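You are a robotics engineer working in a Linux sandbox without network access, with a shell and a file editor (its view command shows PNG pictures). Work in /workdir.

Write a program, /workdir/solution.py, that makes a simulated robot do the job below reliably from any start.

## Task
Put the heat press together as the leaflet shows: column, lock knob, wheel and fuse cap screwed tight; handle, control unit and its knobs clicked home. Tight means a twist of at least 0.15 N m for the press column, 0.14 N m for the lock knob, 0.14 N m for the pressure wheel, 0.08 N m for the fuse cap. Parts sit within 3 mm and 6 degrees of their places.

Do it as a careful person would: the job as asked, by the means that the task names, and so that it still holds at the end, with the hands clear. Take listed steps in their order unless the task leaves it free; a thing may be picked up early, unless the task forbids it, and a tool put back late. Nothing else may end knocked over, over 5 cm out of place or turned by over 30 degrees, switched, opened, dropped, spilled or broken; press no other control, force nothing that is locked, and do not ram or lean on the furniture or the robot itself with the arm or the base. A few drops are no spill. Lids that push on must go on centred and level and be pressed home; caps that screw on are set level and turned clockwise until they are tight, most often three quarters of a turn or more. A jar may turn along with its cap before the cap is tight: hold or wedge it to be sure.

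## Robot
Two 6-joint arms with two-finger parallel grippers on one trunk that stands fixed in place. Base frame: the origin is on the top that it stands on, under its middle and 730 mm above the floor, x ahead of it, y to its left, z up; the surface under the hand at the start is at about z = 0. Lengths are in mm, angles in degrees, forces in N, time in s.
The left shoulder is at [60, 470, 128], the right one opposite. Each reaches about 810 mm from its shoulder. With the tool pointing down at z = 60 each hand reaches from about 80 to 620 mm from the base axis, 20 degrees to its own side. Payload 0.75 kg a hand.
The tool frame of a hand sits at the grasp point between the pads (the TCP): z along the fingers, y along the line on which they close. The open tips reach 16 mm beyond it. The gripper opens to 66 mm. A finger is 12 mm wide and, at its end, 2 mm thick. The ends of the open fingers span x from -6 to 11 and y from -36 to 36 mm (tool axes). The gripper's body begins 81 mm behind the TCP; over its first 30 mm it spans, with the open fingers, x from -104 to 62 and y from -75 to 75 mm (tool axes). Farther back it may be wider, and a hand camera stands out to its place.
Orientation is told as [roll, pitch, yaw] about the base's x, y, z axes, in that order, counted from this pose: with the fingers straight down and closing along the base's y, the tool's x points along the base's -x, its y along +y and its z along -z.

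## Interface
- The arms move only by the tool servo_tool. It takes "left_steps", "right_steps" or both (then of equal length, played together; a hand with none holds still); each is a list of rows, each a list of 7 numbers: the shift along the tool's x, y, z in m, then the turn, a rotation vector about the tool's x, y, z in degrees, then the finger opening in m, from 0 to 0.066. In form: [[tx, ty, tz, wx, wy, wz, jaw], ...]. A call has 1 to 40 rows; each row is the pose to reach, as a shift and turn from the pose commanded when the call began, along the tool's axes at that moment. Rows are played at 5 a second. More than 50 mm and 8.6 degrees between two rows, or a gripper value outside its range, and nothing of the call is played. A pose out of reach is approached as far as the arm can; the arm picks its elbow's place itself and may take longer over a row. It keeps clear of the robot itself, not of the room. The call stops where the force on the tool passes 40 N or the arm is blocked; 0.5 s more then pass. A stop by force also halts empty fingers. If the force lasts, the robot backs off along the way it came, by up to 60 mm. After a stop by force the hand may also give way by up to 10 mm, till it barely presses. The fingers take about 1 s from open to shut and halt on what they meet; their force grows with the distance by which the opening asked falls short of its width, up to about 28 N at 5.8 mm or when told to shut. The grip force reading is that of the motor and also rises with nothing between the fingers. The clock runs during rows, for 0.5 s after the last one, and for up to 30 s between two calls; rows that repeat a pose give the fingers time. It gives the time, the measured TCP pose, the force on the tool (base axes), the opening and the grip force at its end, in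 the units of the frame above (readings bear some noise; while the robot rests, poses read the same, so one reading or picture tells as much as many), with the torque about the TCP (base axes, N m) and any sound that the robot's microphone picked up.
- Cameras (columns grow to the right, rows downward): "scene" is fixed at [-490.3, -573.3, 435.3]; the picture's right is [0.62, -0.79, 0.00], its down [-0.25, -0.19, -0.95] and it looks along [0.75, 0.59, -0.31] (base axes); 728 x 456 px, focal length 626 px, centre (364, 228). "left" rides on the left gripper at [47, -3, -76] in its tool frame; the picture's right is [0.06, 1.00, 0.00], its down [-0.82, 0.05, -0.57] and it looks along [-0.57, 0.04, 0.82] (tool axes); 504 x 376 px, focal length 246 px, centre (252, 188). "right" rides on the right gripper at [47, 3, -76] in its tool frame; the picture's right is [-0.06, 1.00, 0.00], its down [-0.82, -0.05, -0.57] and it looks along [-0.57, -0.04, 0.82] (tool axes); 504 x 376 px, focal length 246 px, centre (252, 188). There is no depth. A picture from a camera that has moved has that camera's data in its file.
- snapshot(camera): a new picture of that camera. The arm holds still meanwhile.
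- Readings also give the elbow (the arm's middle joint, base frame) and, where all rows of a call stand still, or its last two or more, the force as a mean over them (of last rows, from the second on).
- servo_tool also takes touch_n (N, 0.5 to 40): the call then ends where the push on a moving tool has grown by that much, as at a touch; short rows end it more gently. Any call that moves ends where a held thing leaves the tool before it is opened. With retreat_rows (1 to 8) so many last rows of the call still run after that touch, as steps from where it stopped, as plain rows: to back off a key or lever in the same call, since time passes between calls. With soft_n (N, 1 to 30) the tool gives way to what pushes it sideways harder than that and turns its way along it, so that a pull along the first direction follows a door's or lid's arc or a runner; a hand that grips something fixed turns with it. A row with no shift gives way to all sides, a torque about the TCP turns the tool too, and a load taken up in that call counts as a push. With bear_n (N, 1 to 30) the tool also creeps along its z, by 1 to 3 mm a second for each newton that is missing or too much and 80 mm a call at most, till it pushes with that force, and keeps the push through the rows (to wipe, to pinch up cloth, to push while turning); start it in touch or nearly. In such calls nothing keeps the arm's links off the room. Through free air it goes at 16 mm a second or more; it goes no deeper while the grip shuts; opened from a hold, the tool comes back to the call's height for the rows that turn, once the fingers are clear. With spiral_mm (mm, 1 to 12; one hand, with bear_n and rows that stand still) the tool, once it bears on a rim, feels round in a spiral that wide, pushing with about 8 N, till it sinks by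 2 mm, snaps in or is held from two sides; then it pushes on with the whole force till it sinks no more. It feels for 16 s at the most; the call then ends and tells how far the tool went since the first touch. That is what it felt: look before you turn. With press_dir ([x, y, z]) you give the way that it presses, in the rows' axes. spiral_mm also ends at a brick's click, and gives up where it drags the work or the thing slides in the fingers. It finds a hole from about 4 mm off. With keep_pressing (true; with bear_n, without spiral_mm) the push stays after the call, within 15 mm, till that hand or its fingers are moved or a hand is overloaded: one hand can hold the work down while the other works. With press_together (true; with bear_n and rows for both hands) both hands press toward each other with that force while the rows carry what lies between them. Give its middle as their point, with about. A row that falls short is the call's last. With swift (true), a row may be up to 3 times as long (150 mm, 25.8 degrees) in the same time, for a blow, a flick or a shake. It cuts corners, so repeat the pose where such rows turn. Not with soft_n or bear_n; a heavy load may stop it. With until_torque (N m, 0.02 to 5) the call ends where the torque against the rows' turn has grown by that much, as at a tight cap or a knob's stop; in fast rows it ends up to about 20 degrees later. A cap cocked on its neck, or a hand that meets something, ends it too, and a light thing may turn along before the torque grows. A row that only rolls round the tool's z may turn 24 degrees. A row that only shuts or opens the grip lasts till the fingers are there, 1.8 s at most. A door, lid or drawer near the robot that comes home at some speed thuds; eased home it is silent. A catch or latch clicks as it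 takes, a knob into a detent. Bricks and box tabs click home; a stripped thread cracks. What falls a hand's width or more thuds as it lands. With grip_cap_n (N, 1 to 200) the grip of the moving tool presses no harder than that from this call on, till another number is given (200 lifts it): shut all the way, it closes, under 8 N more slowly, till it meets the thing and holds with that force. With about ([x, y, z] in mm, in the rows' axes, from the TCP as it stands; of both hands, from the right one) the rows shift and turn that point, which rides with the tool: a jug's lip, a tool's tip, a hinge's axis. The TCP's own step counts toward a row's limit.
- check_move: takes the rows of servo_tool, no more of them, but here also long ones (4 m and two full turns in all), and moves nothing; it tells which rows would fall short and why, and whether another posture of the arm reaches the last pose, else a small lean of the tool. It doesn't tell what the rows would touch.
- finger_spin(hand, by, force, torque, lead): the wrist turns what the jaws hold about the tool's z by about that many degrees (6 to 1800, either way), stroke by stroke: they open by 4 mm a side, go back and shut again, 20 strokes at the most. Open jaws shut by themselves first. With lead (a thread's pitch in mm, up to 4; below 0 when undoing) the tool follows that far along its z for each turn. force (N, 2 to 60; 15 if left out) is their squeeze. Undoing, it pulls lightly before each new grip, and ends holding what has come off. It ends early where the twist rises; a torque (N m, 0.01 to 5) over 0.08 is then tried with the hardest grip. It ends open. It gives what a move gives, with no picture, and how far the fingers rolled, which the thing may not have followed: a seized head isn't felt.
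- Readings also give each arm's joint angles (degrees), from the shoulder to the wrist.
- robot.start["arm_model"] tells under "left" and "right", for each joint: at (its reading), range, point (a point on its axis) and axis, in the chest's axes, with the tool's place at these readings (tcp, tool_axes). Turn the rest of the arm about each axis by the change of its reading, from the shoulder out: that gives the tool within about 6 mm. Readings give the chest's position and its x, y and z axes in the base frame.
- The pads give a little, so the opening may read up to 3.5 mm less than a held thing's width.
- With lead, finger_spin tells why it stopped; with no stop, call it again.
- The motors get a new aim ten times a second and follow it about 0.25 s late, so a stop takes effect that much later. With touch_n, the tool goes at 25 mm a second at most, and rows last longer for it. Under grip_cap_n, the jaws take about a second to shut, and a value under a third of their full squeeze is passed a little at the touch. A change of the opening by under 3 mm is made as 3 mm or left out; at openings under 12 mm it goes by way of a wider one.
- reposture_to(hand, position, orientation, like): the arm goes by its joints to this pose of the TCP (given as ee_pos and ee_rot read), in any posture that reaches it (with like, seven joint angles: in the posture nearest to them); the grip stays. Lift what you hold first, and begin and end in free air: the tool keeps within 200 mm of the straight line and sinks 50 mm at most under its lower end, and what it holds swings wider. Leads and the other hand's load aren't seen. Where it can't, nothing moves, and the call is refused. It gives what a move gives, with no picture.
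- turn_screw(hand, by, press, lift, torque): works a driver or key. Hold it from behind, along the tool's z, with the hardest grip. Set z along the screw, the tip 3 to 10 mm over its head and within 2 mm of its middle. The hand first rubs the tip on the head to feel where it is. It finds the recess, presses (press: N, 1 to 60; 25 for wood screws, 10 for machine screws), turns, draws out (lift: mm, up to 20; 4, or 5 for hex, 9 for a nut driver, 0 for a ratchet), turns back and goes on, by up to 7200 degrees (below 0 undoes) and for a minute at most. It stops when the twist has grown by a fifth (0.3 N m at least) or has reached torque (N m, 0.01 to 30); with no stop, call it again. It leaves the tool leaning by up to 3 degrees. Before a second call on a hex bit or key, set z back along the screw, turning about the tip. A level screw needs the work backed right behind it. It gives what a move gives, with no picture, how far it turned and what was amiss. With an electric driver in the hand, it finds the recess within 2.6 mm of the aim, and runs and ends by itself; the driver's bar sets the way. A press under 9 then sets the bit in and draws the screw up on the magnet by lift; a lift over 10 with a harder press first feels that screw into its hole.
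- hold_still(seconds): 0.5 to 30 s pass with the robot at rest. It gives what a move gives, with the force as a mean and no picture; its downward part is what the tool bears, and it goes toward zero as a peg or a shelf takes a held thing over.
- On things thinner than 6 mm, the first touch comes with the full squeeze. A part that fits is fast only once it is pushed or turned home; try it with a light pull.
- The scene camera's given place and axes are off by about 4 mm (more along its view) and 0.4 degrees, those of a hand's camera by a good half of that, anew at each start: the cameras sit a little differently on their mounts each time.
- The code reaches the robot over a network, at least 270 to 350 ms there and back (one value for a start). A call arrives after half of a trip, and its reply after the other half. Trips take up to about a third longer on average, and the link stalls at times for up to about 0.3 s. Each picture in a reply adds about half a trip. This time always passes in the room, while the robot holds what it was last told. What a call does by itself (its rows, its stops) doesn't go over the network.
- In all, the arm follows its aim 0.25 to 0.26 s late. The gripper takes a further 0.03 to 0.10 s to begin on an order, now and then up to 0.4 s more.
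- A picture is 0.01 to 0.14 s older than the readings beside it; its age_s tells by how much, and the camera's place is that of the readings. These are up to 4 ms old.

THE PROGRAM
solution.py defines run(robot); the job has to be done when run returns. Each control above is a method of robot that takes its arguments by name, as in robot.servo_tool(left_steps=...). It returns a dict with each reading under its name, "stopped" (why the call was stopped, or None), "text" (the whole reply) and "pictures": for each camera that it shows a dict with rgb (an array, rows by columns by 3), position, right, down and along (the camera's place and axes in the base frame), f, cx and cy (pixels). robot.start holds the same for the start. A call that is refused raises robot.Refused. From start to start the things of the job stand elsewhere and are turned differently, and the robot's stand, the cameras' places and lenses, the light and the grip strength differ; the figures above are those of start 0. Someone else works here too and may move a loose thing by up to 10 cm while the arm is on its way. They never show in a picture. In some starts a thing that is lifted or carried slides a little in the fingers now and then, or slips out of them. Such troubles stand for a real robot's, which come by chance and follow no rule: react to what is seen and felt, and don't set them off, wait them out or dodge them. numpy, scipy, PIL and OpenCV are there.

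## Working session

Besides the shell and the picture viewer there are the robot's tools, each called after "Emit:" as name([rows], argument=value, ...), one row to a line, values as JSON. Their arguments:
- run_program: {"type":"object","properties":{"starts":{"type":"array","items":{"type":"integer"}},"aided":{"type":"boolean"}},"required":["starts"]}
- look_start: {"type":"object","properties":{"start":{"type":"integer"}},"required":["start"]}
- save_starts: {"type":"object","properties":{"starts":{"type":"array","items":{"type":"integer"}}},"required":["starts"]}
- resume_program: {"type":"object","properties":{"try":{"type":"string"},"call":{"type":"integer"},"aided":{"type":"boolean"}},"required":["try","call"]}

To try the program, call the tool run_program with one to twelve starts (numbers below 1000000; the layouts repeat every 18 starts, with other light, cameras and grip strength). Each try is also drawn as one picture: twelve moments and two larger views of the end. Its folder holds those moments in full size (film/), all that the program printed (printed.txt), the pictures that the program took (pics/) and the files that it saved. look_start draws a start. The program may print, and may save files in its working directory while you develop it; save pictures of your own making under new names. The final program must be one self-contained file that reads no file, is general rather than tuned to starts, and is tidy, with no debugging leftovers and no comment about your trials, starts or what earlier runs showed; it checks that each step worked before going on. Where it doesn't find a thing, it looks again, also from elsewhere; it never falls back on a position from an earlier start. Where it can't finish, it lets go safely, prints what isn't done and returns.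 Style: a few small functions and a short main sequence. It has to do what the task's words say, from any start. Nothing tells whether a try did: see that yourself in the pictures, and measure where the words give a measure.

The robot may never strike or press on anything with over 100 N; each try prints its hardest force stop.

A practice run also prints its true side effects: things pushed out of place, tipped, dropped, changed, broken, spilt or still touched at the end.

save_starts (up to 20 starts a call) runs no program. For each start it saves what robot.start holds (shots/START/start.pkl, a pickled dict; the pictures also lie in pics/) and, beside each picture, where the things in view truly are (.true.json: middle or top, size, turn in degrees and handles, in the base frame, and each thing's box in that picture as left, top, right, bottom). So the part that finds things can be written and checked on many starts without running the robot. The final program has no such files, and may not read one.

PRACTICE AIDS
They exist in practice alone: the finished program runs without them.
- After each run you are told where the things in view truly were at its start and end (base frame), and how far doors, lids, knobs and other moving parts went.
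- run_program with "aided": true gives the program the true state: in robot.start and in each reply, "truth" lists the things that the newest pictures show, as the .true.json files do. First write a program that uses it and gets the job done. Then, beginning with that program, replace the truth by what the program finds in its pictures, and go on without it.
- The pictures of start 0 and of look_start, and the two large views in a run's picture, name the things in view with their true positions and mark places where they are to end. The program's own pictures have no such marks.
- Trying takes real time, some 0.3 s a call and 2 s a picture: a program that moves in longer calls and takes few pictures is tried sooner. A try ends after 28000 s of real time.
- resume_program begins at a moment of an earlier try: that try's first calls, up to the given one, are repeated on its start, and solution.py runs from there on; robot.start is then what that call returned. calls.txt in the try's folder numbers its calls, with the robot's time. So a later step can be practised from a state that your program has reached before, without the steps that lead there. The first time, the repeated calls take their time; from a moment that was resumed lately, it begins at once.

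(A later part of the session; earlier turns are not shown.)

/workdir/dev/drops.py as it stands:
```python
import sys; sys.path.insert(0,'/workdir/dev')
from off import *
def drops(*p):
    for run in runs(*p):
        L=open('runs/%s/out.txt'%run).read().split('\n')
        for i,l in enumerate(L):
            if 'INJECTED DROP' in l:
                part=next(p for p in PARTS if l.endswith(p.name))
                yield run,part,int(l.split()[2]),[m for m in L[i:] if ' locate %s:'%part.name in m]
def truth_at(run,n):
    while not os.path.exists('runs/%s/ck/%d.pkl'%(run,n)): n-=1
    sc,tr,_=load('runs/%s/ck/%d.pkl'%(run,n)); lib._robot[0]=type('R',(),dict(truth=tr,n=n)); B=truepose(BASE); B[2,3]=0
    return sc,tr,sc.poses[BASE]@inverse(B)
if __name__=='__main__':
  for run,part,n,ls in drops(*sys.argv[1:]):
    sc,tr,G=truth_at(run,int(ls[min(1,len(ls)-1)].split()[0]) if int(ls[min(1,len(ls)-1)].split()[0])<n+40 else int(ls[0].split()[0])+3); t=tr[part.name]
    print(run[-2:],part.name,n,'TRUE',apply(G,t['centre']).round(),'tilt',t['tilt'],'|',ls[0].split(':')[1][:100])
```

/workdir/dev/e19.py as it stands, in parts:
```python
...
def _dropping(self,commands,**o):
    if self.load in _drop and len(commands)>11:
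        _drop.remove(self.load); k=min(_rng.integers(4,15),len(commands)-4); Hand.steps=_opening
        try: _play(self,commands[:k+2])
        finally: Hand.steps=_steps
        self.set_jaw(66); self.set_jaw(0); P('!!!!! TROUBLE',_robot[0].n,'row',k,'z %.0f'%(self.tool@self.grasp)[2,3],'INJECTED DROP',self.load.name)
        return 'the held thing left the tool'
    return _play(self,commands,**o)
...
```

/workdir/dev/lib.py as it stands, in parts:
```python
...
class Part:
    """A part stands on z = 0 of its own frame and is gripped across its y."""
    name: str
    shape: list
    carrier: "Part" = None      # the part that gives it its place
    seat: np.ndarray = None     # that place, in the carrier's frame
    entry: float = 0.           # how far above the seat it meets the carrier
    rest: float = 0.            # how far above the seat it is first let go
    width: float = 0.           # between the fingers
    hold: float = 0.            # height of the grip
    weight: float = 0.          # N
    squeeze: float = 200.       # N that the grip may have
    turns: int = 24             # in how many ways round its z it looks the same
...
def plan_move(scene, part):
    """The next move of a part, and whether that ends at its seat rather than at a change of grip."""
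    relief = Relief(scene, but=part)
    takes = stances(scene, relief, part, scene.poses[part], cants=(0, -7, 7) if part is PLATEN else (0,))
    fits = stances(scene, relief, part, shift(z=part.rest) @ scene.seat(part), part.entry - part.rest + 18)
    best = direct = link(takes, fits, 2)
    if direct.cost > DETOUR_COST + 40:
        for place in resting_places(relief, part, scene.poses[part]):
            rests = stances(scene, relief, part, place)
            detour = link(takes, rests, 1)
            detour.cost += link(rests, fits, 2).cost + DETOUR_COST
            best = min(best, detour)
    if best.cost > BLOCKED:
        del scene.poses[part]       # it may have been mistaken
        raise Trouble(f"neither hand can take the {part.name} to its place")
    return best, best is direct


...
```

Emit:
run_program(starts=[1080,1099,1118,1138,1157,1178,1198,1217,1238,1258], aided=true)

```text
start 1080: the program ran to its end; ended at 1373 s after 585 calls; force stops 1, the hardest at 41 N; side effects: none; picture: runs/047_start1080/film.png
truly, at the start (base frame, mm): heat press base middle [263.0, 98.0, 25.0], turned 10.0 degrees; lower platen middle [231.0, 440.0, 15.0], turned -90.0 degrees; silicone pad middle [314.0, 439.0, 11.0], turned -90.0 degrees; heater head middle [399.0, 438.0, 54.0], turned -90.0 degrees; coil spring middle [69.0, 317.0, 13.0], turned 160.0 degrees; spacer tube middle [139.0, 312.0, 40.0], turned -3.0 degrees; press arm middle [474.0, 413.0, 18.0], turned 0.0 degrees; fuse middle [385.0, -285.0, 21.0], turned -90.0 degrees; press column middle [463.0, 294.0, 73.0], turned -90.0 degrees; lock knob middle [146.0, -72.0, 12.0], turned 87.0 degrees; pressure wheel middle [50.0, -141.0, 12.0], turned -143.0 degrees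; handle rod middle [460.0, -285.0, 48.0], turned -90.0 degrees; handle grip middle [115.0, -136.0, 13.0], turned 176.0 degrees; control unit middle [425.0, -125.0, 34.0], turned -90.0 degrees; heat knob middle [305.0, -85.0, 13.0], turned 140.0 degrees; time knob middle [383.0, -355.0, 8.0], turned -79.0 degrees
truly, at the end (base frame, mm): heat press base middle [263.0, 98.0, 25.0], turned 10.0 degrees; lower platen middle [231.0, 440.0, 15.0], turned -90.0 degrees; silicone pad middle [314.0, 439.0, 11.0], turned -90.0 degrees; heater head middle [399.0, 438.0, 54.0], turned -90.0 degrees; coil spring middle [48.0, 356.0, 13.0], turned 158.0 degrees; spacer tube middle [142.0, 314.0, 40.0], turned -4.0 degrees; press arm middle [474.0, 413.0, 18.0], turned 0.0 degrees; press column middle [41.0, 327.0, 12.0], turned -67.0 degrees; lock knob middle [146.0, -72.0, 12.0], turned 87.0 degrees; pressure wheel middle [50.0, -141.0, 12.0], turned -143.0 degrees; handle rod middle [459.0, -285.0, 48.0], turned -90.0 degrees; handle grip middle [115.0, -136.0, 13.0], turned 176.0 degrees; control unit middle [342.0, 102.0, 42.0], turned 10.0 degrees; heat knob middle [348.0, 66.0, 68.0], turned 179.0 degrees; time knob middle [341.0, 104.0, 68.0], turned -83.0 degrees; fuse cap middle [335.0, 139.0, 66.0], turned 102.0 degrees

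start 1099: the program ran to its end; ended at 3089 s after 1381 calls; force stops 6, the hardest at 42 N; side effects: none; picture: runs/047_start1099/film.png
truly, at the start (base frame, mm): heat press base middle [341.0, 156.0, 25.0], turned 171.0 degrees; lower platen middle [232.0, 492.0, 15.0], turned -90.0 degrees; silicone pad middle [315.0, 492.0, 11.0], turned -90.0 degrees; heater head middle [400.0, 492.0, 54.0], turned -90.0 degrees; coil spring middle [273.0, 333.0, 18.0], turned -172.0 degrees; spacer tube middle [224.0, 369.0, 45.0], turned 98.0 degrees; press arm middle [475.0, 467.0, 18.0], turned 0.0 degrees; fuse middle [385.0, -235.0, 21.0], turned -90.0 degrees; press column middle [465.0, 348.0, 73.0], turned -90.0 degrees; lock knob middle [232.0, -220.0, 17.0], turned 75.0 degrees; pressure wheel middle [110.0, -244.0, 12.0], turned -7.0 degrees; handle rod middle [460.0, -235.0, 48.0], turned -90.0 degrees; handle grip middle [83.0, -60.0, 13.0], turned -151.0 degrees; control unit middle [405.0, -75.0, 34.0], turned -113.0 degrees; heat knob middle [290.0, -72.0, 13.0], turned 104.0 degrees; time knob middle [436.0, -154.0, 13.0], turned -68.0 degrees
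truly, at the end (base frame, mm): heat press base middle [341.0, 156.0, 25.0], turned 171.0 degrees; lower platen middle [387.0, 194.0, 50.0], turned -8.0 degrees; silicone pad middle [387.0, 193.0, 62.0], turned -8.0 degrees; heater head middle [387.0, 194.0, 117.0], turned 170.0 degrees; coil spring middle [387.0, 193.0, 111.0], turned -39.0 degrees; spacer tube middle [370.0, 85.0, 85.0], turned 74.0 degrees; press arm middle [378.0, 139.0, 137.0], turned 171.0 degrees; lock knob middle [370.0, 85.0, 162.0], turned -75.0 degrees; pressure wheel middle [387.0, 194.0, 162.0], turned 59.0 degrees; handle rod middle [379.0, 140.0, 175.0], turned -169.0 degrees; handle grip middle [379.0, 140.0, 220.0], turned 121.0 degrees; control unit middle [265.0, 178.0, 42.0], turned 171.0 degrees; heat knob middle [290.0, -72.0, 13.0], turned 104.0 degrees; time knob middle [436.0, -154.0, 13.0], turned -68.0 degrees; fuse cap middle [421.0, -257.0, 12.0], turned -13.0 degrees; platen tray middle [350.0, 440.0, 10.0], turned -90.0 degrees

start 1118: the program ran to its end; ended at 4489 s after 2357 calls; force stops 3, the hardest at 42 N; side effects: none; picture: runs/047_start1118/film.png
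truly, at the start (base frame, mm): heat press base middle [315.0, 45.0, 25.0], turned 18.0 degrees; lower platen middle [232.0, 392.0, 15.0], turned -90.0 degrees; silicone pad middle [315.0, 392.0, 11.0], turned -90.0 degrees; heater head middle [400.0, 392.0, 54.0], turned -90.0 degrees; coil spring middle [327.0, 255.0, 18.0], turned 46.0 degrees; spacer tube middle [147.0, 320.0, 40.0], turned -4.0 degrees; press arm middle [475.0, 367.0, 18.0], turned 0.0 degrees; fuse middle [385.0, -335.0, 21.0], turned -90.0 degrees; press column middle [465.0, 248.0, 73.0], turned -90.0 degrees; lock knob middle [212.0, -136.0, 17.0], turned -63.0 degrees; pressure wheel middle [129.0, -199.0, 12.0], turned -149.0 degrees; handle grip middle [276.0, -322.0, 18.0], turned -78.0 degrees; control unit middle [425.0, -175.0, 34.0], turned -90.0 degrees; heat knob middle [315.0, -170.0, 13.0], turned -90.0 degrees; time knob middle [431.0, -278.0, 13.0], turned -159.0 degrees; fuse cap middle [286.0, -420.0, 7.0], turned 5.0 degrees
truly, at the end (base frame, mm): heat press base middle [315.0, 45.0, 25.0], turned 18.0 degrees; lower platen middle [291.0, -11.0, 50.0], turned 18.0 degrees; silicone pad middle [290.0, -10.0, 62.0], turned 18.0 degrees; heater head middle [291.0, -10.0, 117.0], turned -162.0 degrees; spacer tube middle [257.0, 95.0, 85.0], turned -172.0 degrees; press arm middle [274.0, 42.0, 137.0], turned 18.0 degrees; lock knob middle [257.0, 94.0, 162.0], turned -166.0 degrees; pressure wheel middle [291.0, -10.0, 162.0], turned -105.0 degrees; handle rod middle [274.0, 42.0, 175.0], turned -43.0 degrees; handle grip middle [290.0, -92.0, 23.0], turned 99.0 degrees; control unit middle [392.0, 59.0, 42.0], turned 18.0 degrees; heat knob middle [403.0, 25.0,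 68.0], turned -68.0 degrees; time knob middle [392.0, 61.0, 68.0], turned 131.0 degrees; fuse cap middle [381.0, 96.0, 66.0], turned 21.0 degrees; platen tray middle [350.0, 340.0, 10.0], turned -90.0 degrees; control tray middle [350.0, -252.0, 13.0], turned -90.0 degrees

start 1138: the program ran to its end; ended at 3373 s after 1505 calls; force stops 1, the hardest at 40 N; side effects: none; picture: runs/047_start1138/film.png
truly, at the start (base frame, mm): heat press base middle [366.0, 93.0, 25.0], turned -172.0 degrees; lower platen middle [235.0, 441.0, 15.0], turned -90.0 degrees; silicone pad middle [315.0, 341.0, 11.0], turned 94.0 degrees; heater head middle [365.0, 480.0, 54.0], turned 3.0 degrees; coil spring middle [122.0, 289.0, 13.0], turned -40.0 degrees; spacer tube middle [145.0, 310.0, 17.0], turned -118.0 degrees; press arm middle [478.0, 417.0, 18.0], turned 0.0 degrees; fuse middle [385.0, -285.0, 21.0], turned -90.0 degrees; press column middle [474.0, 297.0, 73.0], turned -90.0 degrees; lock knob middle [135.0, -127.0, 12.0], turned -63.0 degrees; pressure wheel middle [104.0, -323.0, 12.0], turned 87.0 degrees; handle grip middle [136.0, -46.0, 13.0], turned -157.0 degrees; control unit middle [425.0, -125.0, 34.0], turned -90.0 degrees; heat knob middle [292.0, -114.0, 13.0], turned -11.0 degrees; fuse cap middle [436.0, -181.0, 12.0], turned -73.0 degrees; control tray middle [350.0, -200.0, 13.0], turned -90.0 degrees
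truly, at the end (base frame, mm): heat press base middle [366.0, 93.0, 25.0], turned -172.0 degrees; lower platen middle [399.0, 143.0, 50.0], turned 8.0 degrees; heater head middle [365.0, 480.0, 54.0], turned 3.0 degrees; coil spring middle [122.0, 289.0, 13.0], turned -40.0 degrees; spacer tube middle [415.0, 34.0, 85.0], turned -116.0 degrees; press arm middle [478.0, 417.0, 18.0], turned 0.0 degrees; fuse middle [293.0, 54.0, 52.0], turned -55.0 degrees; press column middle [415.0, 34.0, 99.0], turned 72.0 degrees; lock knob middle [135.0, -127.0, 12.0], turned -63.0 degrees; pressure wheel middle [104.0, -323.0, 12.0], turned 87.0 degrees; handle rod middle [460.0, -286.0, 48.0], turned -90.0 degrees; handle grip middle [136.0, -46.0, 13.0], turned -157.0 degrees; control unit middle [288.0, 92.0, 43.0], turned -172.0 degrees; heat knob middle [283.0, 127.0, 69.0], turned -1.0 degrees; time knob middle [288.0, 90.0, 69.0], turned -30.0 degrees; fuse cap middle [292.0, 20.0, 20.0], turned 29.0 degrees

start 1157: the program ran to its end; ended at 2290 s after 1082 calls; force stops 0; side effects: lp fuse on the floor; picture: runs/047_start1157/film.png
truly, at the start (base frame, mm): heat press base middle [294.0, 35.0, 25.0], turned 161.0 degrees; lower platen middle [232.0, 392.0, 15.0], turned -90.0 degrees; silicone pad middle [293.0, 273.0, 11.0], turned 12.0 degrees; heater head middle [400.0, 392.0, 54.0], turned -90.0 degrees; coil spring middle [107.0, 220.0, 13.0], turned 77.0 degrees; spacer tube middle [144.0, 365.0, 40.0], turned 158.0 degrees; press arm middle [475.0, 367.0, 18.0], turned 0.0 degrees; fuse middle [385.0, -335.0, 21.0], turned -90.0 degrees; press column middle [465.0, 248.0, 73.0], turned -90.0 degrees; lock knob middle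 [233.0, -181.0, 17.0], turned -2.0 degrees; pressure wheel middle [96.0, -145.0, 12.0], turned 168.0 degrees; handle rod middle [460.0, -335.0, 48.0], turned -90.0 degrees; handle grip middle [165.0, -360.0, 13.0], turned 40.0 degrees; control unit middle [425.0, -175.0, 34.0], turned -90.0 degrees; heat knob middle [315.0, -170.0, 13.0], turned -90.0 degrees; time knob middle [544.0, -382.0, 8.0], turned -115.0 degrees
truly, at the end (base frame, mm): heat press base middle [294.0, 35.0, 25.0], turned 161.0 degrees; lower platen middle [347.0, 65.0, 50.0], turned -20.0 degrees; silicone pad middle [347.0, 64.0, 62.0], turned -20.0 degrees; heater head middle [346.0, 56.0, 117.0], turned 163.0 degrees; coil spring middle [364.0, 198.0, 12.0], turned 90.0 degrees; spacer tube middle [311.0, -40.0, 85.0], turned -57.0 degrees; press arm middle [475.0, 367.0, 18.0], turned 0.0 degrees; press column middle [311.0, -39.0, 99.0], turned -122.0 degrees; lock knob middle [233.0, -181.0, 17.0], turned -2.0 degrees; pressure wheel middle [96.0, -145.0, 12.0], turned 168.0 degrees; handle rod middle [460.0, -336.0, 48.0], turned -90.0 degrees; handle grip middle [162.0, -356.0, 13.0], turned 121.0 degrees; control unit middle [224.0, 70.0, 42.0], turned 161.0 degrees; heat knob middle [315.0, -170.0, 13.0], turned -90.0 degrees; time knob middle [544.0, -382.0, 8.0], turned -115.0 degrees; fuse cap middle [273.0, -405.0, 7.0], turned 101.0 degrees

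start 1178: the program ran to its end; ended at 4201 s after 2141 calls; force stops 1, the hardest at 41 N; side effects: none; picture: runs/047_start1178/film.png
truly, at the start (base frame, mm): heat press base middle [348.0, 76.0, 25.0], turned -96.0 degrees; lower platen middle [232.0, 442.0, 15.0], turned -90.0 degrees; silicone pad middle [315.0, 442.0, 11.0], turned -90.0 degrees; heater head middle [400.0, 442.0, 54.0], turned -90.0 degrees; coil spring middle [127.0, 290.0, 13.0], turned -40.0 degrees; spacer tube middle [239.0, 290.0, 45.0], turned 20.0 degrees; press arm middle [475.0, 417.0, 18.0], turned 0.0 degrees; fuse middle [385.0, -285.0, 21.0], turned -90.0 degrees; press column middle [465.0, 298.0, 73.0], turned -90.0 degrees; lock knob middle [210.0, -150.0, 17.0], turned -93.0 degrees; pressure wheel middle [144.0, -221.0, 12.0], turned 151.0 degrees; handle rod middle [460.0, -285.0, 48.0], turned -90.0 degrees; handle grip middle [216.0, -100.0, 18.0], turned 102.0 degrees; control unit middle [425.0, -125.0, 34.0], turned -90.0 degrees; heat knob middle [281.0, -86.0, 13.0], turned -137.0 degrees; time knob middle [342.0, -257.0, 13.0], turned 121.0 degrees
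truly, at the end (base frame, mm): heat press base middle [349.0, 76.0, 25.0], turned -96.0 degrees; lower platen middle [308.0, 120.0, 50.0], turned -95.0 degrees; silicone pad middle [308.0, 119.0, 62.0], turned 85.0 degrees; heater head middle [308.0, 120.0, 117.0], turned -96.0 degrees; coil spring middle [308.0, 120.0, 111.0], turned -60.0 degrees; spacer tube middle [417.0, 110.0, 85.0], turned -35.0 degrees; press arm middle [362.0, 115.0, 137.0], turned -95.0 degrees; lock knob middle [417.0, 110.0, 162.0], turned -34.0 degrees; pressure wheel middle [307.0, 120.0, 162.0], turned 156.0 degrees; handle rod middle [362.0, 115.0, 175.0], turned 55.0 degrees; handle grip middle [71.0, 11.0, 13.0], turned -28.0 degrees; control unit middle [331.0, -1.0, 42.0], turned -96.0 degrees; heat knob middle [282.0, -85.0, 13.0], turned -137.0 degrees; fuse cap middle [293.0, -281.0, 12.0], turned -85.0 degrees; platen tray middle [350.0, 390.0, 10.0], turned -90.0 degrees; control tray middle [351.0, -199.0, 13.0], turned -90.0 degrees

start 1198: the program ran to its end; ended at 2054 s after 1227 calls; force stops 0; side effects: none; picture: runs/047_start1198/film.png
truly, at the start (base frame, mm): heat press base middle [366.0, 57.0, 25.0], turned 99.0 degrees; lower platen middle [232.0, 392.0, 15.0], turned -90.0 degrees; silicone pad middle [315.0, 392.0, 11.0], turned -90.0 degrees; heater head middle [400.0, 392.0, 54.0], turned -90.0 degrees; coil spring middle [313.0, 309.0, 18.0], turned 6.0 degrees; spacer tube middle [284.0, 248.0, 45.0], turned 10.0 degrees; press arm middle [475.0, 367.0, 18.0], turned 0.0 degrees; fuse middle [376.0, -327.0, 21.0], turned -90.0 degrees; press column middle [465.0, 248.0, 73.0], turned -90.0 degrees; lock knob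 middle [80.0, -140.0, 12.0], turned -31.0 degrees; pressure wheel middle [235.0, -129.0, 17.0], turned 107.0 degrees; handle rod middle [451.0, -327.0, 48.0], turned -90.0 degrees; handle grip middle [219.0, -244.0, 18.0], turned 8.0 degrees; control unit middle [415.0, -167.0, 34.0], turned -90.0 degrees; heat knob middle [305.0, -163.0, 13.0], turned -90.0 degrees; fuse cap middle [302.0, -322.0, 12.0], turned 128.0 degrees
truly, at the end (base frame, mm): heat press base middle [366.0, 57.0, 25.0], turned 99.0 degrees; lower platen middle [417.0, 24.0, 50.0], turned 99.0 degrees; silicone pad middle [329.0, 302.0, 37.0], turned -129.0 degrees; heater head middle [400.0, 392.0, 54.0], turned -90.0 degrees; coil spring middle [312.0, 310.0, 18.0], turned 7.0 degrees; spacer tube middle [308.0, 7.0, 85.0], turned -10.0 degrees; press arm middle [475.0, 367.0, 18.0], turned 0.0 degrees; fuse middle [420.0, -235.0, 21.0], turned -83.0 degrees; press column middle [308.0, 7.0, 99.0], turned 49.0 degrees; lock knob middle [80.0, -140.0, 12.0], turned -31.0 degrees; pressure wheel middle [235.0, -130.0, 17.0], turned 107.0 degrees; handle rod middle [449.0, -329.0, 48.0], turned -90.0 degrees; handle grip middle [217.0, -240.0, 18.0], turned 87.0 degrees; control unit middle [364.0, 136.0, 42.0], turned 99.0 degrees; heat knob middle [304.0, -164.0, 13.0], turned -90.0 degrees; fuse cap middle [300.0, -323.0, 12.0], turned 128.0 degrees

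start 1217: the program ran to its end; ended at 3698 s after 2086 calls; force stops 3, the hardest at 43 N; side effects: none; picture: runs/047_start1217/film.png
truly, at the start (base frame, mm): heat press base middle [357.0, 31.0, 25.0], turned 6.0 degrees; lower platen middle [219.0, 404.0, 15.0], turned -91.0 degrees; silicone pad middle [302.0, 403.0, 11.0], turned -91.0 degrees; heater head middle [373.0, 354.0, 54.0], turned -99.0 degrees; coil spring middle [230.0, 306.0, 18.0], turned 12.0 degrees; spacer tube middle [211.0, 249.0, 45.0], turned -15.0 degrees; press arm middle [461.0, 375.0, 18.0], turned -1.0 degrees; fuse middle [385.0, -335.0, 21.0], turned -90.0 degrees; press column middle [449.0, 256.0, 73.0], turned -91.0 degrees; lock knob middle [101.0, -138.0, 12.0], turned -175.0 degrees; pressure wheel middle [111.0, -332.0, 12.0], turned -168.0 degrees; handle rod middle [460.0, -335.0, 48.0], turned -90.0 degrees; handle grip middle [262.0, -166.0, 18.0], turned -139.0 degrees; control unit middle [425.0, -175.0, 34.0], turned -90.0 degrees; heat knob middle [342.0, -136.0, 13.0], turned 152.0 degrees; time knob middle [232.0, -410.0, 8.0], turned -179.0 degrees
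truly, at the end (base frame, mm): heat press base middle [357.0, 31.0, 25.0], turned 6.0 degrees; lower platen middle [323.0, -19.0, 50.0], turned 6.0 degrees; silicone pad middle [323.0, -19.0, 62.0], turned 7.0 degrees; heater head middle [323.0, -19.0, 117.0], turned -173.0 degrees; coil spring middle [237.0, 462.0, 17.0], turned 125.0 degrees; spacer tube middle [310.0, 91.0, 85.0], turned -15.0 degrees; press arm middle [461.0, 375.0, 18.0], turned -1.0 degrees; press column middle [310.0, 91.0, 99.0], turned -113.0 degrees; lock knob middle [101.0, -138.0, 12.0], turned -175.0 degrees; pressure wheel middle [111.0, -332.0, 12.0], turned -168.0 degrees; handle rod middle [458.0, -335.0, 48.0], turned -89.0 degrees; control unit middle [436.0, 29.0, 42.0], turned 6.0 degrees; heat knob middle [449.0, -17.0, 67.0], turned -131.0 degrees; time knob middle [436.0, 31.0, 68.0], turned -17.0 degrees; fuse cap middle [372.0, -271.0, 12.0], turned -144.0 degrees; platen tray middle [336.0, 350.0, 10.0], turned -91.0 degrees

start 1238: the program ran to its end; ended at 2495 s after 1044 calls; force stops 1, the hardest at 40 N; side effects: none; picture: runs/047_start1238/film.png
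truly, at the start (base frame, mm): heat press base middle [327.0, 22.0, 25.0], turned 3.0 degrees; lower platen middle [232.0, 392.0, 15.0], turned -90.0 degrees; silicone pad middle [317.0, 381.0, 11.0], turned 96.0 degrees; heater head middle [400.0, 392.0, 54.0], turned -90.0 degrees; coil spring middle [261.0, 227.0, 18.0], turned -74.0 degrees; spacer tube middle [173.0, 203.0, 40.0], turned 45.0 degrees; press arm middle [475.0, 367.0, 18.0], turned 0.0 degrees; fuse middle [385.0, -335.0, 21.0], turned -90.0 degrees; press column middle [465.0, 248.0, 73.0], turned -90.0 degrees; lock knob middle [164.0, -132.0, 12.0], turned -176.0 degrees; pressure wheel middle [245.0, -251.0, 17.0], turned 89.0 degrees; handle rod middle [460.0, -335.0, 48.0], turned -90.0 degrees; handle grip middle [47.0, -214.0, 13.0], turned -14.0 degrees; control unit middle [425.0, -175.0, 34.0], turned -90.0 degrees; heat knob middle [305.0, -137.0, 13.0], turned 96.0 degrees; time knob middle [458.0, -419.0, 8.0], turned -126.0 degrees
truly, at the end (base frame, mm): heat press base middle [327.0, 22.0, 25.0], turned 3.0 degrees; lower platen middle [232.0, 392.0, 15.0], turned -90.0 degrees; heater head middle [400.0, 392.0, 54.0], turned -90.0 degrees; coil spring middle [261.0, 227.0, 18.0], turned -74.0 degrees; spacer tube middle [280.0, 102.0, 180.0], turned 72.0 degrees; press arm middle [475.0, 367.0, 18.0], turned 0.0 degrees; press column middle [284.0, 85.0, 99.0], turned -116.0 degrees; lock knob middle [164.0, -132.0, 12.0], turned -176.0 degrees; pressure wheel middle [245.0, -251.0, 17.0], turned 89.0 degrees; handle rod middle [460.0, -335.0, 48.0], turned -90.0 degrees; handle grip middle [47.0, -214.0, 13.0], turned -14.0 degrees; control unit middle [406.0, 16.0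, 42.0], turned 3.0 degrees; heat knob middle [408.0, -20.0, 68.0], turned 55.0 degrees; time knob middle [406.0, 18.0, 68.0], turned -108.0 degrees; fuse cap middle [404.0, 54.0, 66.0], turned 156.0 degrees; platen tray middle [350.0, 340.0, 10.0], turned -90.0 degrees

start 1258: the program ran to its end; ended at 1878 s after 792 calls; force stops 0; side effects: none; picture: runs/047_start1258/film.png
truly, at the start (base frame, mm): heat press base middle [281.0, -12.0, 25.0], turned -155.0 degrees; lower platen middle [232.0, 342.0, 15.0], turned -90.0 degrees; silicone pad middle [63.0, 246.0, 6.0], turned -137.0 degrees; heater head middle [355.0, 319.0, 54.0], turned 156.0 degrees; coil spring middle [159.0, 163.0, 13.0], turned -67.0 degrees; spacer tube middle [296.0, 227.0, 45.0], turned 17.0 degrees; press arm middle [475.0, 317.0, 18.0], turned 0.0 degrees; fuse middle [385.0, -385.0, 21.0], turned -90.0 degrees; press column middle [465.0, 198.0, 73.0], turned -90.0 degrees; lock knob middle [68.0, -338.0, 12.0], turned 76.0 degrees; pressure wheel middle [268.0, -414.0, 17.0], turned -57.0 degrees; handle rod middle [460.0, -385.0, 48.0], turned -90.0 degrees; handle grip middle [59.0, -258.0, 13.0], turned -137.0 degrees; control unit middle [425.0, -225.0, 34.0], turned -90.0 degrees; heat knob middle [315.0, -220.0, 13.0], turned -90.0 degrees; time knob middle [358.0, -330.0, 13.0], turned 28.0 degrees
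truly, at the end (base frame, mm): heat press base middle [281.0, -12.0, 25.0], turned -156.0 degrees; lower platen middle [232.0, 342.0, 15.0], turned -90.0 degrees; silicone pad middle [63.0, 246.0, 6.0], turned -137.0 degrees; heater head middle [355.0, 319.0, 54.0], turned 156.0 degrees; coil spring middle [159.0, 163.0, 13.0], turned -67.0 degrees; spacer tube middle [296.0, 227.0, 45.0], turned 17.0 degrees; press arm middle [475.0, 317.0, 18.0], turned 0.0 degrees; press column middle [479.0, -4.0, 12.0], turned 144.0 degrees; lock knob middle [68.0, -338.0, 12.0], turned 76.0 degrees; pressure wheel middle [268.0, -414.0, 17.0], turned -57.0 degrees; handle rod middle [460.0, -385.0, 48.0], turned -90.0 degrees; handle grip middle [59.0, -258.0, 13.0], turned -137.0 degrees; control unit middle [206.0, -35.0, 42.0], turned -155.0 degrees; heat knob middle [315.0, -220.0, 13.0], turned -90.0 degrees; time knob middle [358.0, -330.0, 13.0], turned 28.0 degrees; fuse cap middle [205.0, -461.0, 7.0], turned -130.0 degrees
```

```bash
cd /workdir; for d in runs/047*; do echo "== ${d##*start}"; grep '!!!!!' $d/out.txt | grep -v 'stopped on its way' | sed 's/!!!!! //; s/TROUBLE //; s/INJECTED //; s/the //g; s/ to its place//; s/ its place//' | tr '\n' '|'; echo; done
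```

```text
== 1080
64 row 8 z 68 DROP press column|85 press column is not where it was|143 press column does not sit in|155 neither hand can take press column|251 press column is not where it was|GAVE UP press column|273 row 10 z 39 DROP control unit|422 row 12 z 92 DROP time knob|
== 1099
236 row 6 z 91 DROP lower platen|258 neither hand can take lower platen|327 silicone pad is not where it was|419 row 4 z 101 DROP coil spring|708 row 12 z 92 DROP lock knob|1222 row 10 z 125 DROP fuse|GAVE UP fuse|
== 1118
189 row 11 z 184 DROP spacer tube|237 spacer tube is not where it was|369 row 8 z 86 DROP heater head|513 row 14 z 186 DROP pressure wheel|1264 row 13 z 273 DROP handle grip|1374 handle grip does not go into|1457 handle grip does not go into|1476 handle grip is not where it was|1563 handle grip does not go into|GAVE UP handle grip|1673 row 8 z 171 DROP control unit|1881 fuse does not go home|1911 fuse does not go home|2015 row 4 z 103 DROP heat knob|
== 1138
71 row 8 z 73 DROP press column|123 neither hand can take press column|199 neither hand can take press column|245 neither hand can take press column|666 row 10 z 98 DROP silicone pad|685 neither hand can take silicone pad|730 neither hand can take silicone pad|775 neither hand can take silicone pad|820 neither hand can take silicone pad|GAVE UP silicone pad|996 row 13 z 88 DROP time knob|1102 row 9 z 82 DROP fuse cap|1215 fuse cap does not go into|1308 fuse cap does not go into|1400 fuse cap does not go into|1494 fuse cap does not go into|GAVE UP fuse cap|
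== 1157
248 row 7 z 77 DROP lower platen|327 silicone pad is not where it was|421 row 11 z 197 DROP coil spring|615 coil spring does not sit in|687 coil spring is not where it was|725 coil spring is not where it was|762 coil spring is not where it was|GAVE UP coil spring|850 row 14 z 119 DROP fuse|957 neither hand can take fuse|1017 fingers missed fuse|1050 fingers missed fuse|1079 fingers do not get down round fuse|GAVE UP fuse|
== 1178
177 row 8 z 202 DROP spacer tube|381 row 4 z 68 DROP heater head|527 row 9 z 85 DROP pressure wheel|619 pressure wheel is not where it was|1179 row 6 z 98 DROP handle grip|1267 neither hand can take handle grip|1351 neither hand can take handle grip|1434 neither hand can take handle grip|1518 neither hand can take handle grip|GAVE UP handle grip|1540 row 8 z 71 DROP control unit|1683 row 8 z 88 DROP time knob|1796 time knob is not to be seen|1910 time knob is not to be seen|2024 time knob is not to be seen|2138 time knob is not to be seen|GAVE UP time knob|
== 1198
66 row 9 z 64 DROP press column|300 silicone pad is not where it was|323 row 8 z 76 DROP silicone pad|326 silicone pad is not between fingers|355 neither hand can take silicone pad|410 neither hand can take silicone pad|GAVE UP silicone pad|879 row 4 z 92 DROP fuse|998 fuse is not to be seen|1099 neither hand can take fuse|1144 neither hand can take fuse|1224 fuse is not where it was|GAVE UP fuse|
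== 1217
258 row 8 z 132 DROP lower platen|304 silicone pad is not where it was|409 row 9 z 199 DROP coil spring|447 coil spring is not where it was|507 coil spring is not where it was|617 coil spring is not to be seen|723 coil spring is not to be seen|GAVE UP coil spring|810 row 6 z 179 DROP control unit|1345 row 8 z 87 DROP heat knob|1470 heat knob does not sit in|1679 heat knob does not sit in|1869 heat knob does not sit in|2083 heat knob does not sit in|GAVE UP heat knob|
== 1238
188 row 9 z 183 DROP spacer tube|298 spacer tube is not to be seen|404 spacer tube is not to be seen|510 spacer tube is not to be seen|616 spacer tube is not to be seen|GAVE UP spacer tube|767 row 14 z 87 DROP time knob|929 row 5 z 64 DROP fuse cap|
== 1258
67 row 4 z 75 DROP press column|160 press column is not where it was|258 press column is not where it was|293 press column is not where it was|399 neither hand can take press column|GAVE UP press column|461 row 10 z 83 DROP fuse|516 fuse is not where it was|617 neither hand can take fuse|744 neither hand can take fuse|789 neither hand can take fuse|GAVE UP fuse|
```

```bash
cd /workdir; grep -B14 'GAVE UP fuse' runs/047_start1099/out.txt | cut -c1-170; for r in 047_start1099 047_start1157 047_start1198 047_start1217 046_start61; do grep -B5 -A3 -m1 'silicone pad is not where' runs/$r/out.txt | cut -c1-150 | grep -v '^ *[0-9]* see silicone pad q0.9'; done
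```

```text
                              ~~~~~~^^^^^^^^^^^^^^^
  File "solution.py", line 1632, in survey
    return [look_from(scene, hand, hand.frames(q)[-1]) for hand in scene.hands for q in postures]
            ~~~~~~~~~^^^^^^^^^^^^^^^^^^^^^^^^^^^^^^^^^
  File "solution.py", line 1624, in look_from
    travel(scene, hand, tool)
    ~~~~~~^^^^^^^^^^^^^^^^^^^
  File "solution.py", line 1034, in travel
    swing(scene, hand, tool)
    ~~~~~^^^^^^^^^^^^^^^^^^^
  File "solution.py", line 1023, in swing
    raise Trouble(f"the {hand.side} hand was stopped on its way")
<run_path>.Trouble: the left hand was stopped on its way

!!!!! GAVE UP fuse
 325 locate silicone pad: 1.48 s1.59 q0.93 (316 494) U90 | 0.33 s0.35 q0.93 (316 494) U90 | 0.16 s0.40 q0.39 (292 498) L-0
##### silicone pad left cost 7 lean 0 True
 327 see silicone pad q0.00 n155 d[-0. -0.  0.  0. -0.  0.] err [76.8 27.3  0.1] tilt 0/0.0
!!!!! TROUBLE 327 the silicone pad is not where it was
 334 locate silicone pad: 0.42 s0.52 q0.81 (240 470) U93 | 0.06 s0.35 q0.18 (272 466) L-177 | 0.06 s0.35 q0.17 (272 466) L3
 325 locate silicone pad: 1.39 s1.51 q0.92 (292 276) U12 | 0.32 s0.35 q0.92 (290 277) U12 | 0.10 s0.27 q0.39 (286 298) L-72
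##### silicone pad left cost 4 lean 0 True
 327 see silicone pad q0.37 n154 d[-0.  -2.   0.3  0.  -0.  -0.1] err [-63.5  -8.9  -0.9] tilt 0/0.0
!!!!! TROUBLE 327 the silicone pad is not where it was
 334 locate silicone pad: 1.04 s1.16 q0.90 (352 286) U12 | 0.10 s0.25 q0.42 (356 272) L102 | 0.10 s0.25 q0.41 (356 272) L-78
 298 locate silicone pad: 1.42 s1.54 q0.92 (308 390) U90 | 0.32 s0.35 q0.92 (307 390) U90 | 0.10 s0.29 q0.33 (282 384) L-0
##### silicone pad left cost 28 lean 10 True
 300 see silicone pad q0.00 n145 d[ 0. -0.  0.  0. -0.  0.] err [ 62.3 -15.5   0.3] tilt 0/0.0
!!!!! TROUBLE 300 the silicone pad is not where it was
 307 locate silicone pad: 0.60 s0.71 q0.85 (240 404) U87 | 0.17 s0.32 q0.53 (254 412) L177 | 0.17 s0.32 q0.53 (254 412) L-3
 302 locate silicone pad: 1.42 s1.55 q0.92 (294 402) U90 | 0.32 s0.35 q0.92 (294 401) U89 | 0.09 s0.29 q0.31 (268 394) L-0
##### silicone pad left cost 23 lean 0 True
 304 see silicone pad q0.00 n159 d[-0.  0.  0. -0. -0.  0.] err [36.5 13.9 -0.6] tilt 0/0.0
!!!!! TROUBLE 304 the silicone pad is not where it was
 311 locate silicone pad: 1.23 s1.36 q0.90 (250 388) U87 | 0.04 s0.25 q0.18 (274 380) L180 | 0.03 s0.22 q0.15 (238 404) L-9
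 317 locate silicone pad: 1.47 s1.60 q0.92 (314 388) U90 | 0.32 s0.35 q0.92 (314 387) U90 | 0.19 s0.47 q0.40 (290 386) L180
##### silicone pad left cost 9 lean 0 True
 319 see silicone pad q0.00 n162 d[ 0. -0. -0.  0. -0.  0.]
!!!!! TROUBLE 319 the silicone pad is not where it was
 326 locate silicone pad: 0.80 s0.94 q0.85 (260 398) U90 | 0.11 s0.25 q0.43 (270 408) L3 | 0.11 s0.25 q0.43 (270 408) L-177
```

```bash
cd /workdir; python3 dev/drops.py 047 2>&1 | cut -c1-150 | grep -v -E 'unit|head|wheel|platen'
```

```text
80 press column 64 TRUE [228.  84.  25.] tilt 90 |  0.44 s0.63 q0.69 (234 90) L12 | 0.36 s0.63 q0.57 (234 90) L-168 | 0.24 s0.63 q0.37 (237 84) L10
80 time knob 422 TRUE [ 442. -112.   13.] tilt 0 |  0.93 s1.33 q0.70 (444 -112) U0 | 0.53 s1.33 q0.40 (442 -112) U0 | 0.53 s1.33 q0.40 (442 -112) U0
99 coil spring 419 TRUE [210. 474.  18.] tilt 90 |  0.02 s0.35 q0.07 (310 301) U-90
99 lock knob 708 TRUE [315. -66.  17.] tilt 0 |  0.63 s0.91 q0.69 (318 -64) U0 | 0.46 s0.91 q0.51 (318 -65) U-1 | 0.45 s0.91 q0.50 (317 -65) U-1
99 fuse 1222 TRUE [318.  15.   3.] tilt 90 |  0.20 s0.59 q0.33 (338 172) U0 | 0.18 s0.71 q0.25 (326 58) U0 | 0.14 s0.40 q0.34 (314 16) L156
18 spacer tube 189 TRUE [310. 180.  25.] tilt 101 |  0.31 s0.44 q0.69 (320 180) L155 | 0.24 s0.44 q0.53 (316 181) L151 | 0.23 s0.44 q0.51 (316 181) L1
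18 handle grip 1264 TRUE [291. -91.  23.] tilt 180 |  0.49 s0.67 q0.74 (294 -88) U0 | 0.14 s0.49 q0.29 (280 -410) U0 | 0.14 s0.47 q0.30 (298 -94) L180
18 heat knob 2015 TRUE [ 321. -184.   13.] tilt 0 |  0.05 s0.29 q0.17 (324 -176) L30 | 0.03 s0.29 q0.11 (324 -176) L-150 | 0.03 s0.35 q0.08 (377 -61) 
38 press column 71 TRUE [360. -23.  24.] tilt 97 |  0.14 s0.44 q0.32 (370 8) L-102 | 0.11 s0.35 q0.31 (470 295) U-0 | 0.10 s0.44 q0.24 (370 8) L78
38 silicone pad 666 TRUE [399. 199.  19.] tilt 0 |  0.76 s1.01 q0.75 (398 200) U9 | 0.76 s1.01 q0.75 (398 200) U9 | 0.76 s1.01 q0.75 (398 200) U9
38 time knob 996 TRUE [386.  65.  20.] tilt 0 |  0.55 s0.88 q0.63 (384 64) U0 | 0.26 s0.88 q0.30 (386 64) U-1 | 0.23 s0.88 q0.26 (386 67) U-1
38 fuse cap 1102 TRUE [288.  21.  20.] tilt 180 |  0.30 s0.90 q0.33 (288 18) U0 | 0.25 s0.90 q0.27 (288 24) U0 | 0.21 s0.90 q0.24 (288 22) U1
57 coil spring 421 TRUE [503. 146.  11.] tilt 90 |  0.14 s0.32 q0.44 (498 146) L0 | 0.09 s0.28 q0.32 (490 146) U0 | 0.05 s0.32 q0.15 (499 146) L-0
57 fuse 850 TRUE [-100.  470. -727.] tilt 90 |  0.16 s0.40 q0.40 (250 28) L78 | 0.14 s0.38 q0.36 (212 6) L156 | 0.10 s0.51 q0.19 (188 -24) U0
78 spacer tube 177 TRUE [355. 190.  30.] tilt 91 |  0.13 s0.29 q0.43 (357 189) L140 | 0.12 s0.29 q0.42 (357 188) L141 | 0.12 s0.29 q0.40 (366 178) L14
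78 handle grip 1179 TRUE [76. 11. 13.] tilt 86 |  0.24 s0.60 q0.40 (88 8) L-116 | 0.23 s0.60 q0.39 (88 8) L64 | 0.11 s0.66 q0.16 (108 0) U0
78 time knob 1683 TRUE [374. -53.  13.] tilt 136 |  0.19 s0.49 q0.38 (374 -54) U0 | 0.16 s0.43 q0.38 (374 -56) L-75 | 0.11 s0.43 q0.26 (374 -56) L105
98 press column 66 TRUE [268.  59.  25.] tilt 90 |  0.17 s0.31 q0.56 (272 60) L-153 | 0.16 s0.31 q0.52 (272 60) L27 | 0.13 s0.46 q0.28 (384 -22) U0
98 silicone pad 323 TRUE [322. 301.  37.] tilt 33 |  0.22 s0.53 q0.42 (354 302) U30 | 0.15 s0.32 q0.46 (320 312) L117 | 0.15 s0.32 q0.45 (320 312) L-6
98 fuse 879 TRUE [ 413. -236.   21.] tilt 0 |  0.14 s0.47 q0.31 (330 -78) L13 | 0.13 s0.38 q0.34 (462 -4) L52 | 0.13 s0.49 q0.26 (338 -70) L2
17 coil spring 409 TRUE [226. 460.  17.] tilt 90 |  0.00 s0.35 q0.00 (319 54) U-46
17 heat knob 1345 TRUE [ 402. -109.    8.] tilt 180 |  0.36 s0.62 q0.58 (404 -104) U0 | 0.15 s0.48 q0.32 (402 -106) L135 | 0.14 s0.48 q0.30 (402 -106)
38 spacer tube 188 TRUE [301.  81. 179.] tilt 26 |  0.15 s0.60 q0.25 (358 36) U0 | 0.08 s0.50 q0.17 (404 14) U0 | 0.08 s0.33 q0.23 (470 -50) L90
38 time knob 767 TRUE [484. -14.  11.] tilt 87 |  0.07 s0.28 q0.25 (460 -40) L180 | 0.06 s0.31 q0.18 (460 -38) U0 | 0.05 s0.28 q0.20 (460 -40) L0
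38 fuse cap 929 TRUE [ 295. -356.   12.] tilt 0 |  0.07 s0.20 q0.34 (268 -262) L-30 | 0.06 s0.20 q0.33 (268 -262) L150 | 0.02 s0.20 q0.09 (374 -360) L
58 press column 67 TRUE [483.   4.  11.] tilt 90 |  0.17 s0.42 q0.40 (474 6) L-117 | 0.16 s0.42 q0.39 (474 6) L63 | 0.16 s0.58 q0.29 (294 100) U0
58 fuse 461 TRUE [256. -86.  29.] tilt 0 |  0.19 s0.56 q0.34 (12 68) U0 | 0.17 s0.77 q0.23 (258 46) U0 | 0.05 s0.50 q0.09 (-20 156) U0
```

```bash
cd /workdir
awk '/DROP fuse/{p=1} p' runs/047_start1099/out.txt | grep -v '^  File\|^    \|Traceback' | cut -c1-210 | head -30; tail -12 runs/047_start1099/plays.txt | awk '{print $1,$2,$16,$17,$18,$19,$20,$21}'
```

```text
!!!!! TROUBLE 1222 row 10 z 125 INJECTED DROP fuse
!!!!! TROUBLE 1222 the right hand was stopped on its way
 1229 locate fuse: 0.20 s0.59 q0.33 (338 172) U0 | 0.18 s0.71 q0.25 (326 58) U0 | 0.14 s0.40 q0.34 (314 16) L156
 1255 locate fuse: 0.18 s0.48 q0.38 (306 -576) L0 | 0.18 s0.51 q0.36 (318 16) L143 | 0.18 s0.52 q0.34 (164 -576) L0
   travel risk 1994.4199999999998 0.0
   [1263 servo_tool t=2839.0] stopped in row 16 (left hand): the force on the tool passed its limit at 40 N (the readings are from after the stop); the commanded pose is now the measured one
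!!!!! TROUBLE 1264 the left hand was stopped on its way
 1293 locate fuse: 0.18 s0.51 q0.36 (318 16) L143 | 0.17 s0.49 q0.35 (306 -576) L0 | 0.17 s0.52 q0.32 (276 -576) L0
   travel risk 1994.4199999999998 0.0
   [1301 servo_tool t=2919.2] stopped in row 16 (left hand): the force on the tool passed its limit at 40 N (the readings are from after the stop); the commanded pose is now the measured one
!!!!! TROUBLE 1302 the left hand was stopped on its way
 1331 locate fuse: 0.20 s0.48 q0.42 (320 16) L143 | 0.20 s0.52 q0.38 (272 -576) L0 | 0.17 s0.49 q0.34 (164 -576) L0
   travel risk 1994.4199999999998 0.0
   [1339 servo_tool t=2999.1] stopped in row 16 (left hand): the force on the tool passed its limit at 40 N (the readings are from after the stop); the commanded pose is now the measured one
!!!!! TROUBLE 1340 the left hand was stopped on its way
 1369 locate fuse: 0.19 s0.53 q0.37 (260 -574) L0 | 0.15 s0.46 q0.33 (206 -574) L0 | 0.13 s0.49 q0.27 (160 -574) L0
   travel risk 1994.4199999999998 0.0
   [1377 servo_tool t=3079.2] stopped in row 16 (left hand): the force on the tool passed its limit at 40 N (the readings are from after the stop); the commanded pose is now the measured one
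!!!!! TROUBLE 1378 the left hand was stopped on its way
rguments)
<run_path>.Trouble: the left hand was stopped on its way

!!!!! GAVE UP fuse
RSS 311
1360 1 15.076 21.521 62.66 0.286 111.519 -0.014
1362 1 44.981 -11.016 95.384 0.07 115.932 0.2
1364 1 44.828 21.576 62.457 -0.08 111.867 -0.291
1366 1 75.235 -11.044 94.936 0.312 116.007 0.358
1368 1 74.892 21.834 61.77 -0.031 112.097 -0.115
1370 1 -0.911 -22.298 106.338 0.747 94.432 2.146
1371 -1 15.027 -11.124 94.874 0.031 115.947 70.154
1373 -1 15.034 22.025 61.848 -0.192 111.888 69.807
1375 -1 44.869 -10.745 95.137 0.192 115.685 70.071
1379 -1 45.046 18.842 60.664 0.008 112.506 69.943
1380 -1 45.065 21.889 47.825 -0.205 122.231 69.888
1381 -1 0.614 -21.313 105.762 0.122 96.85 0.929
```

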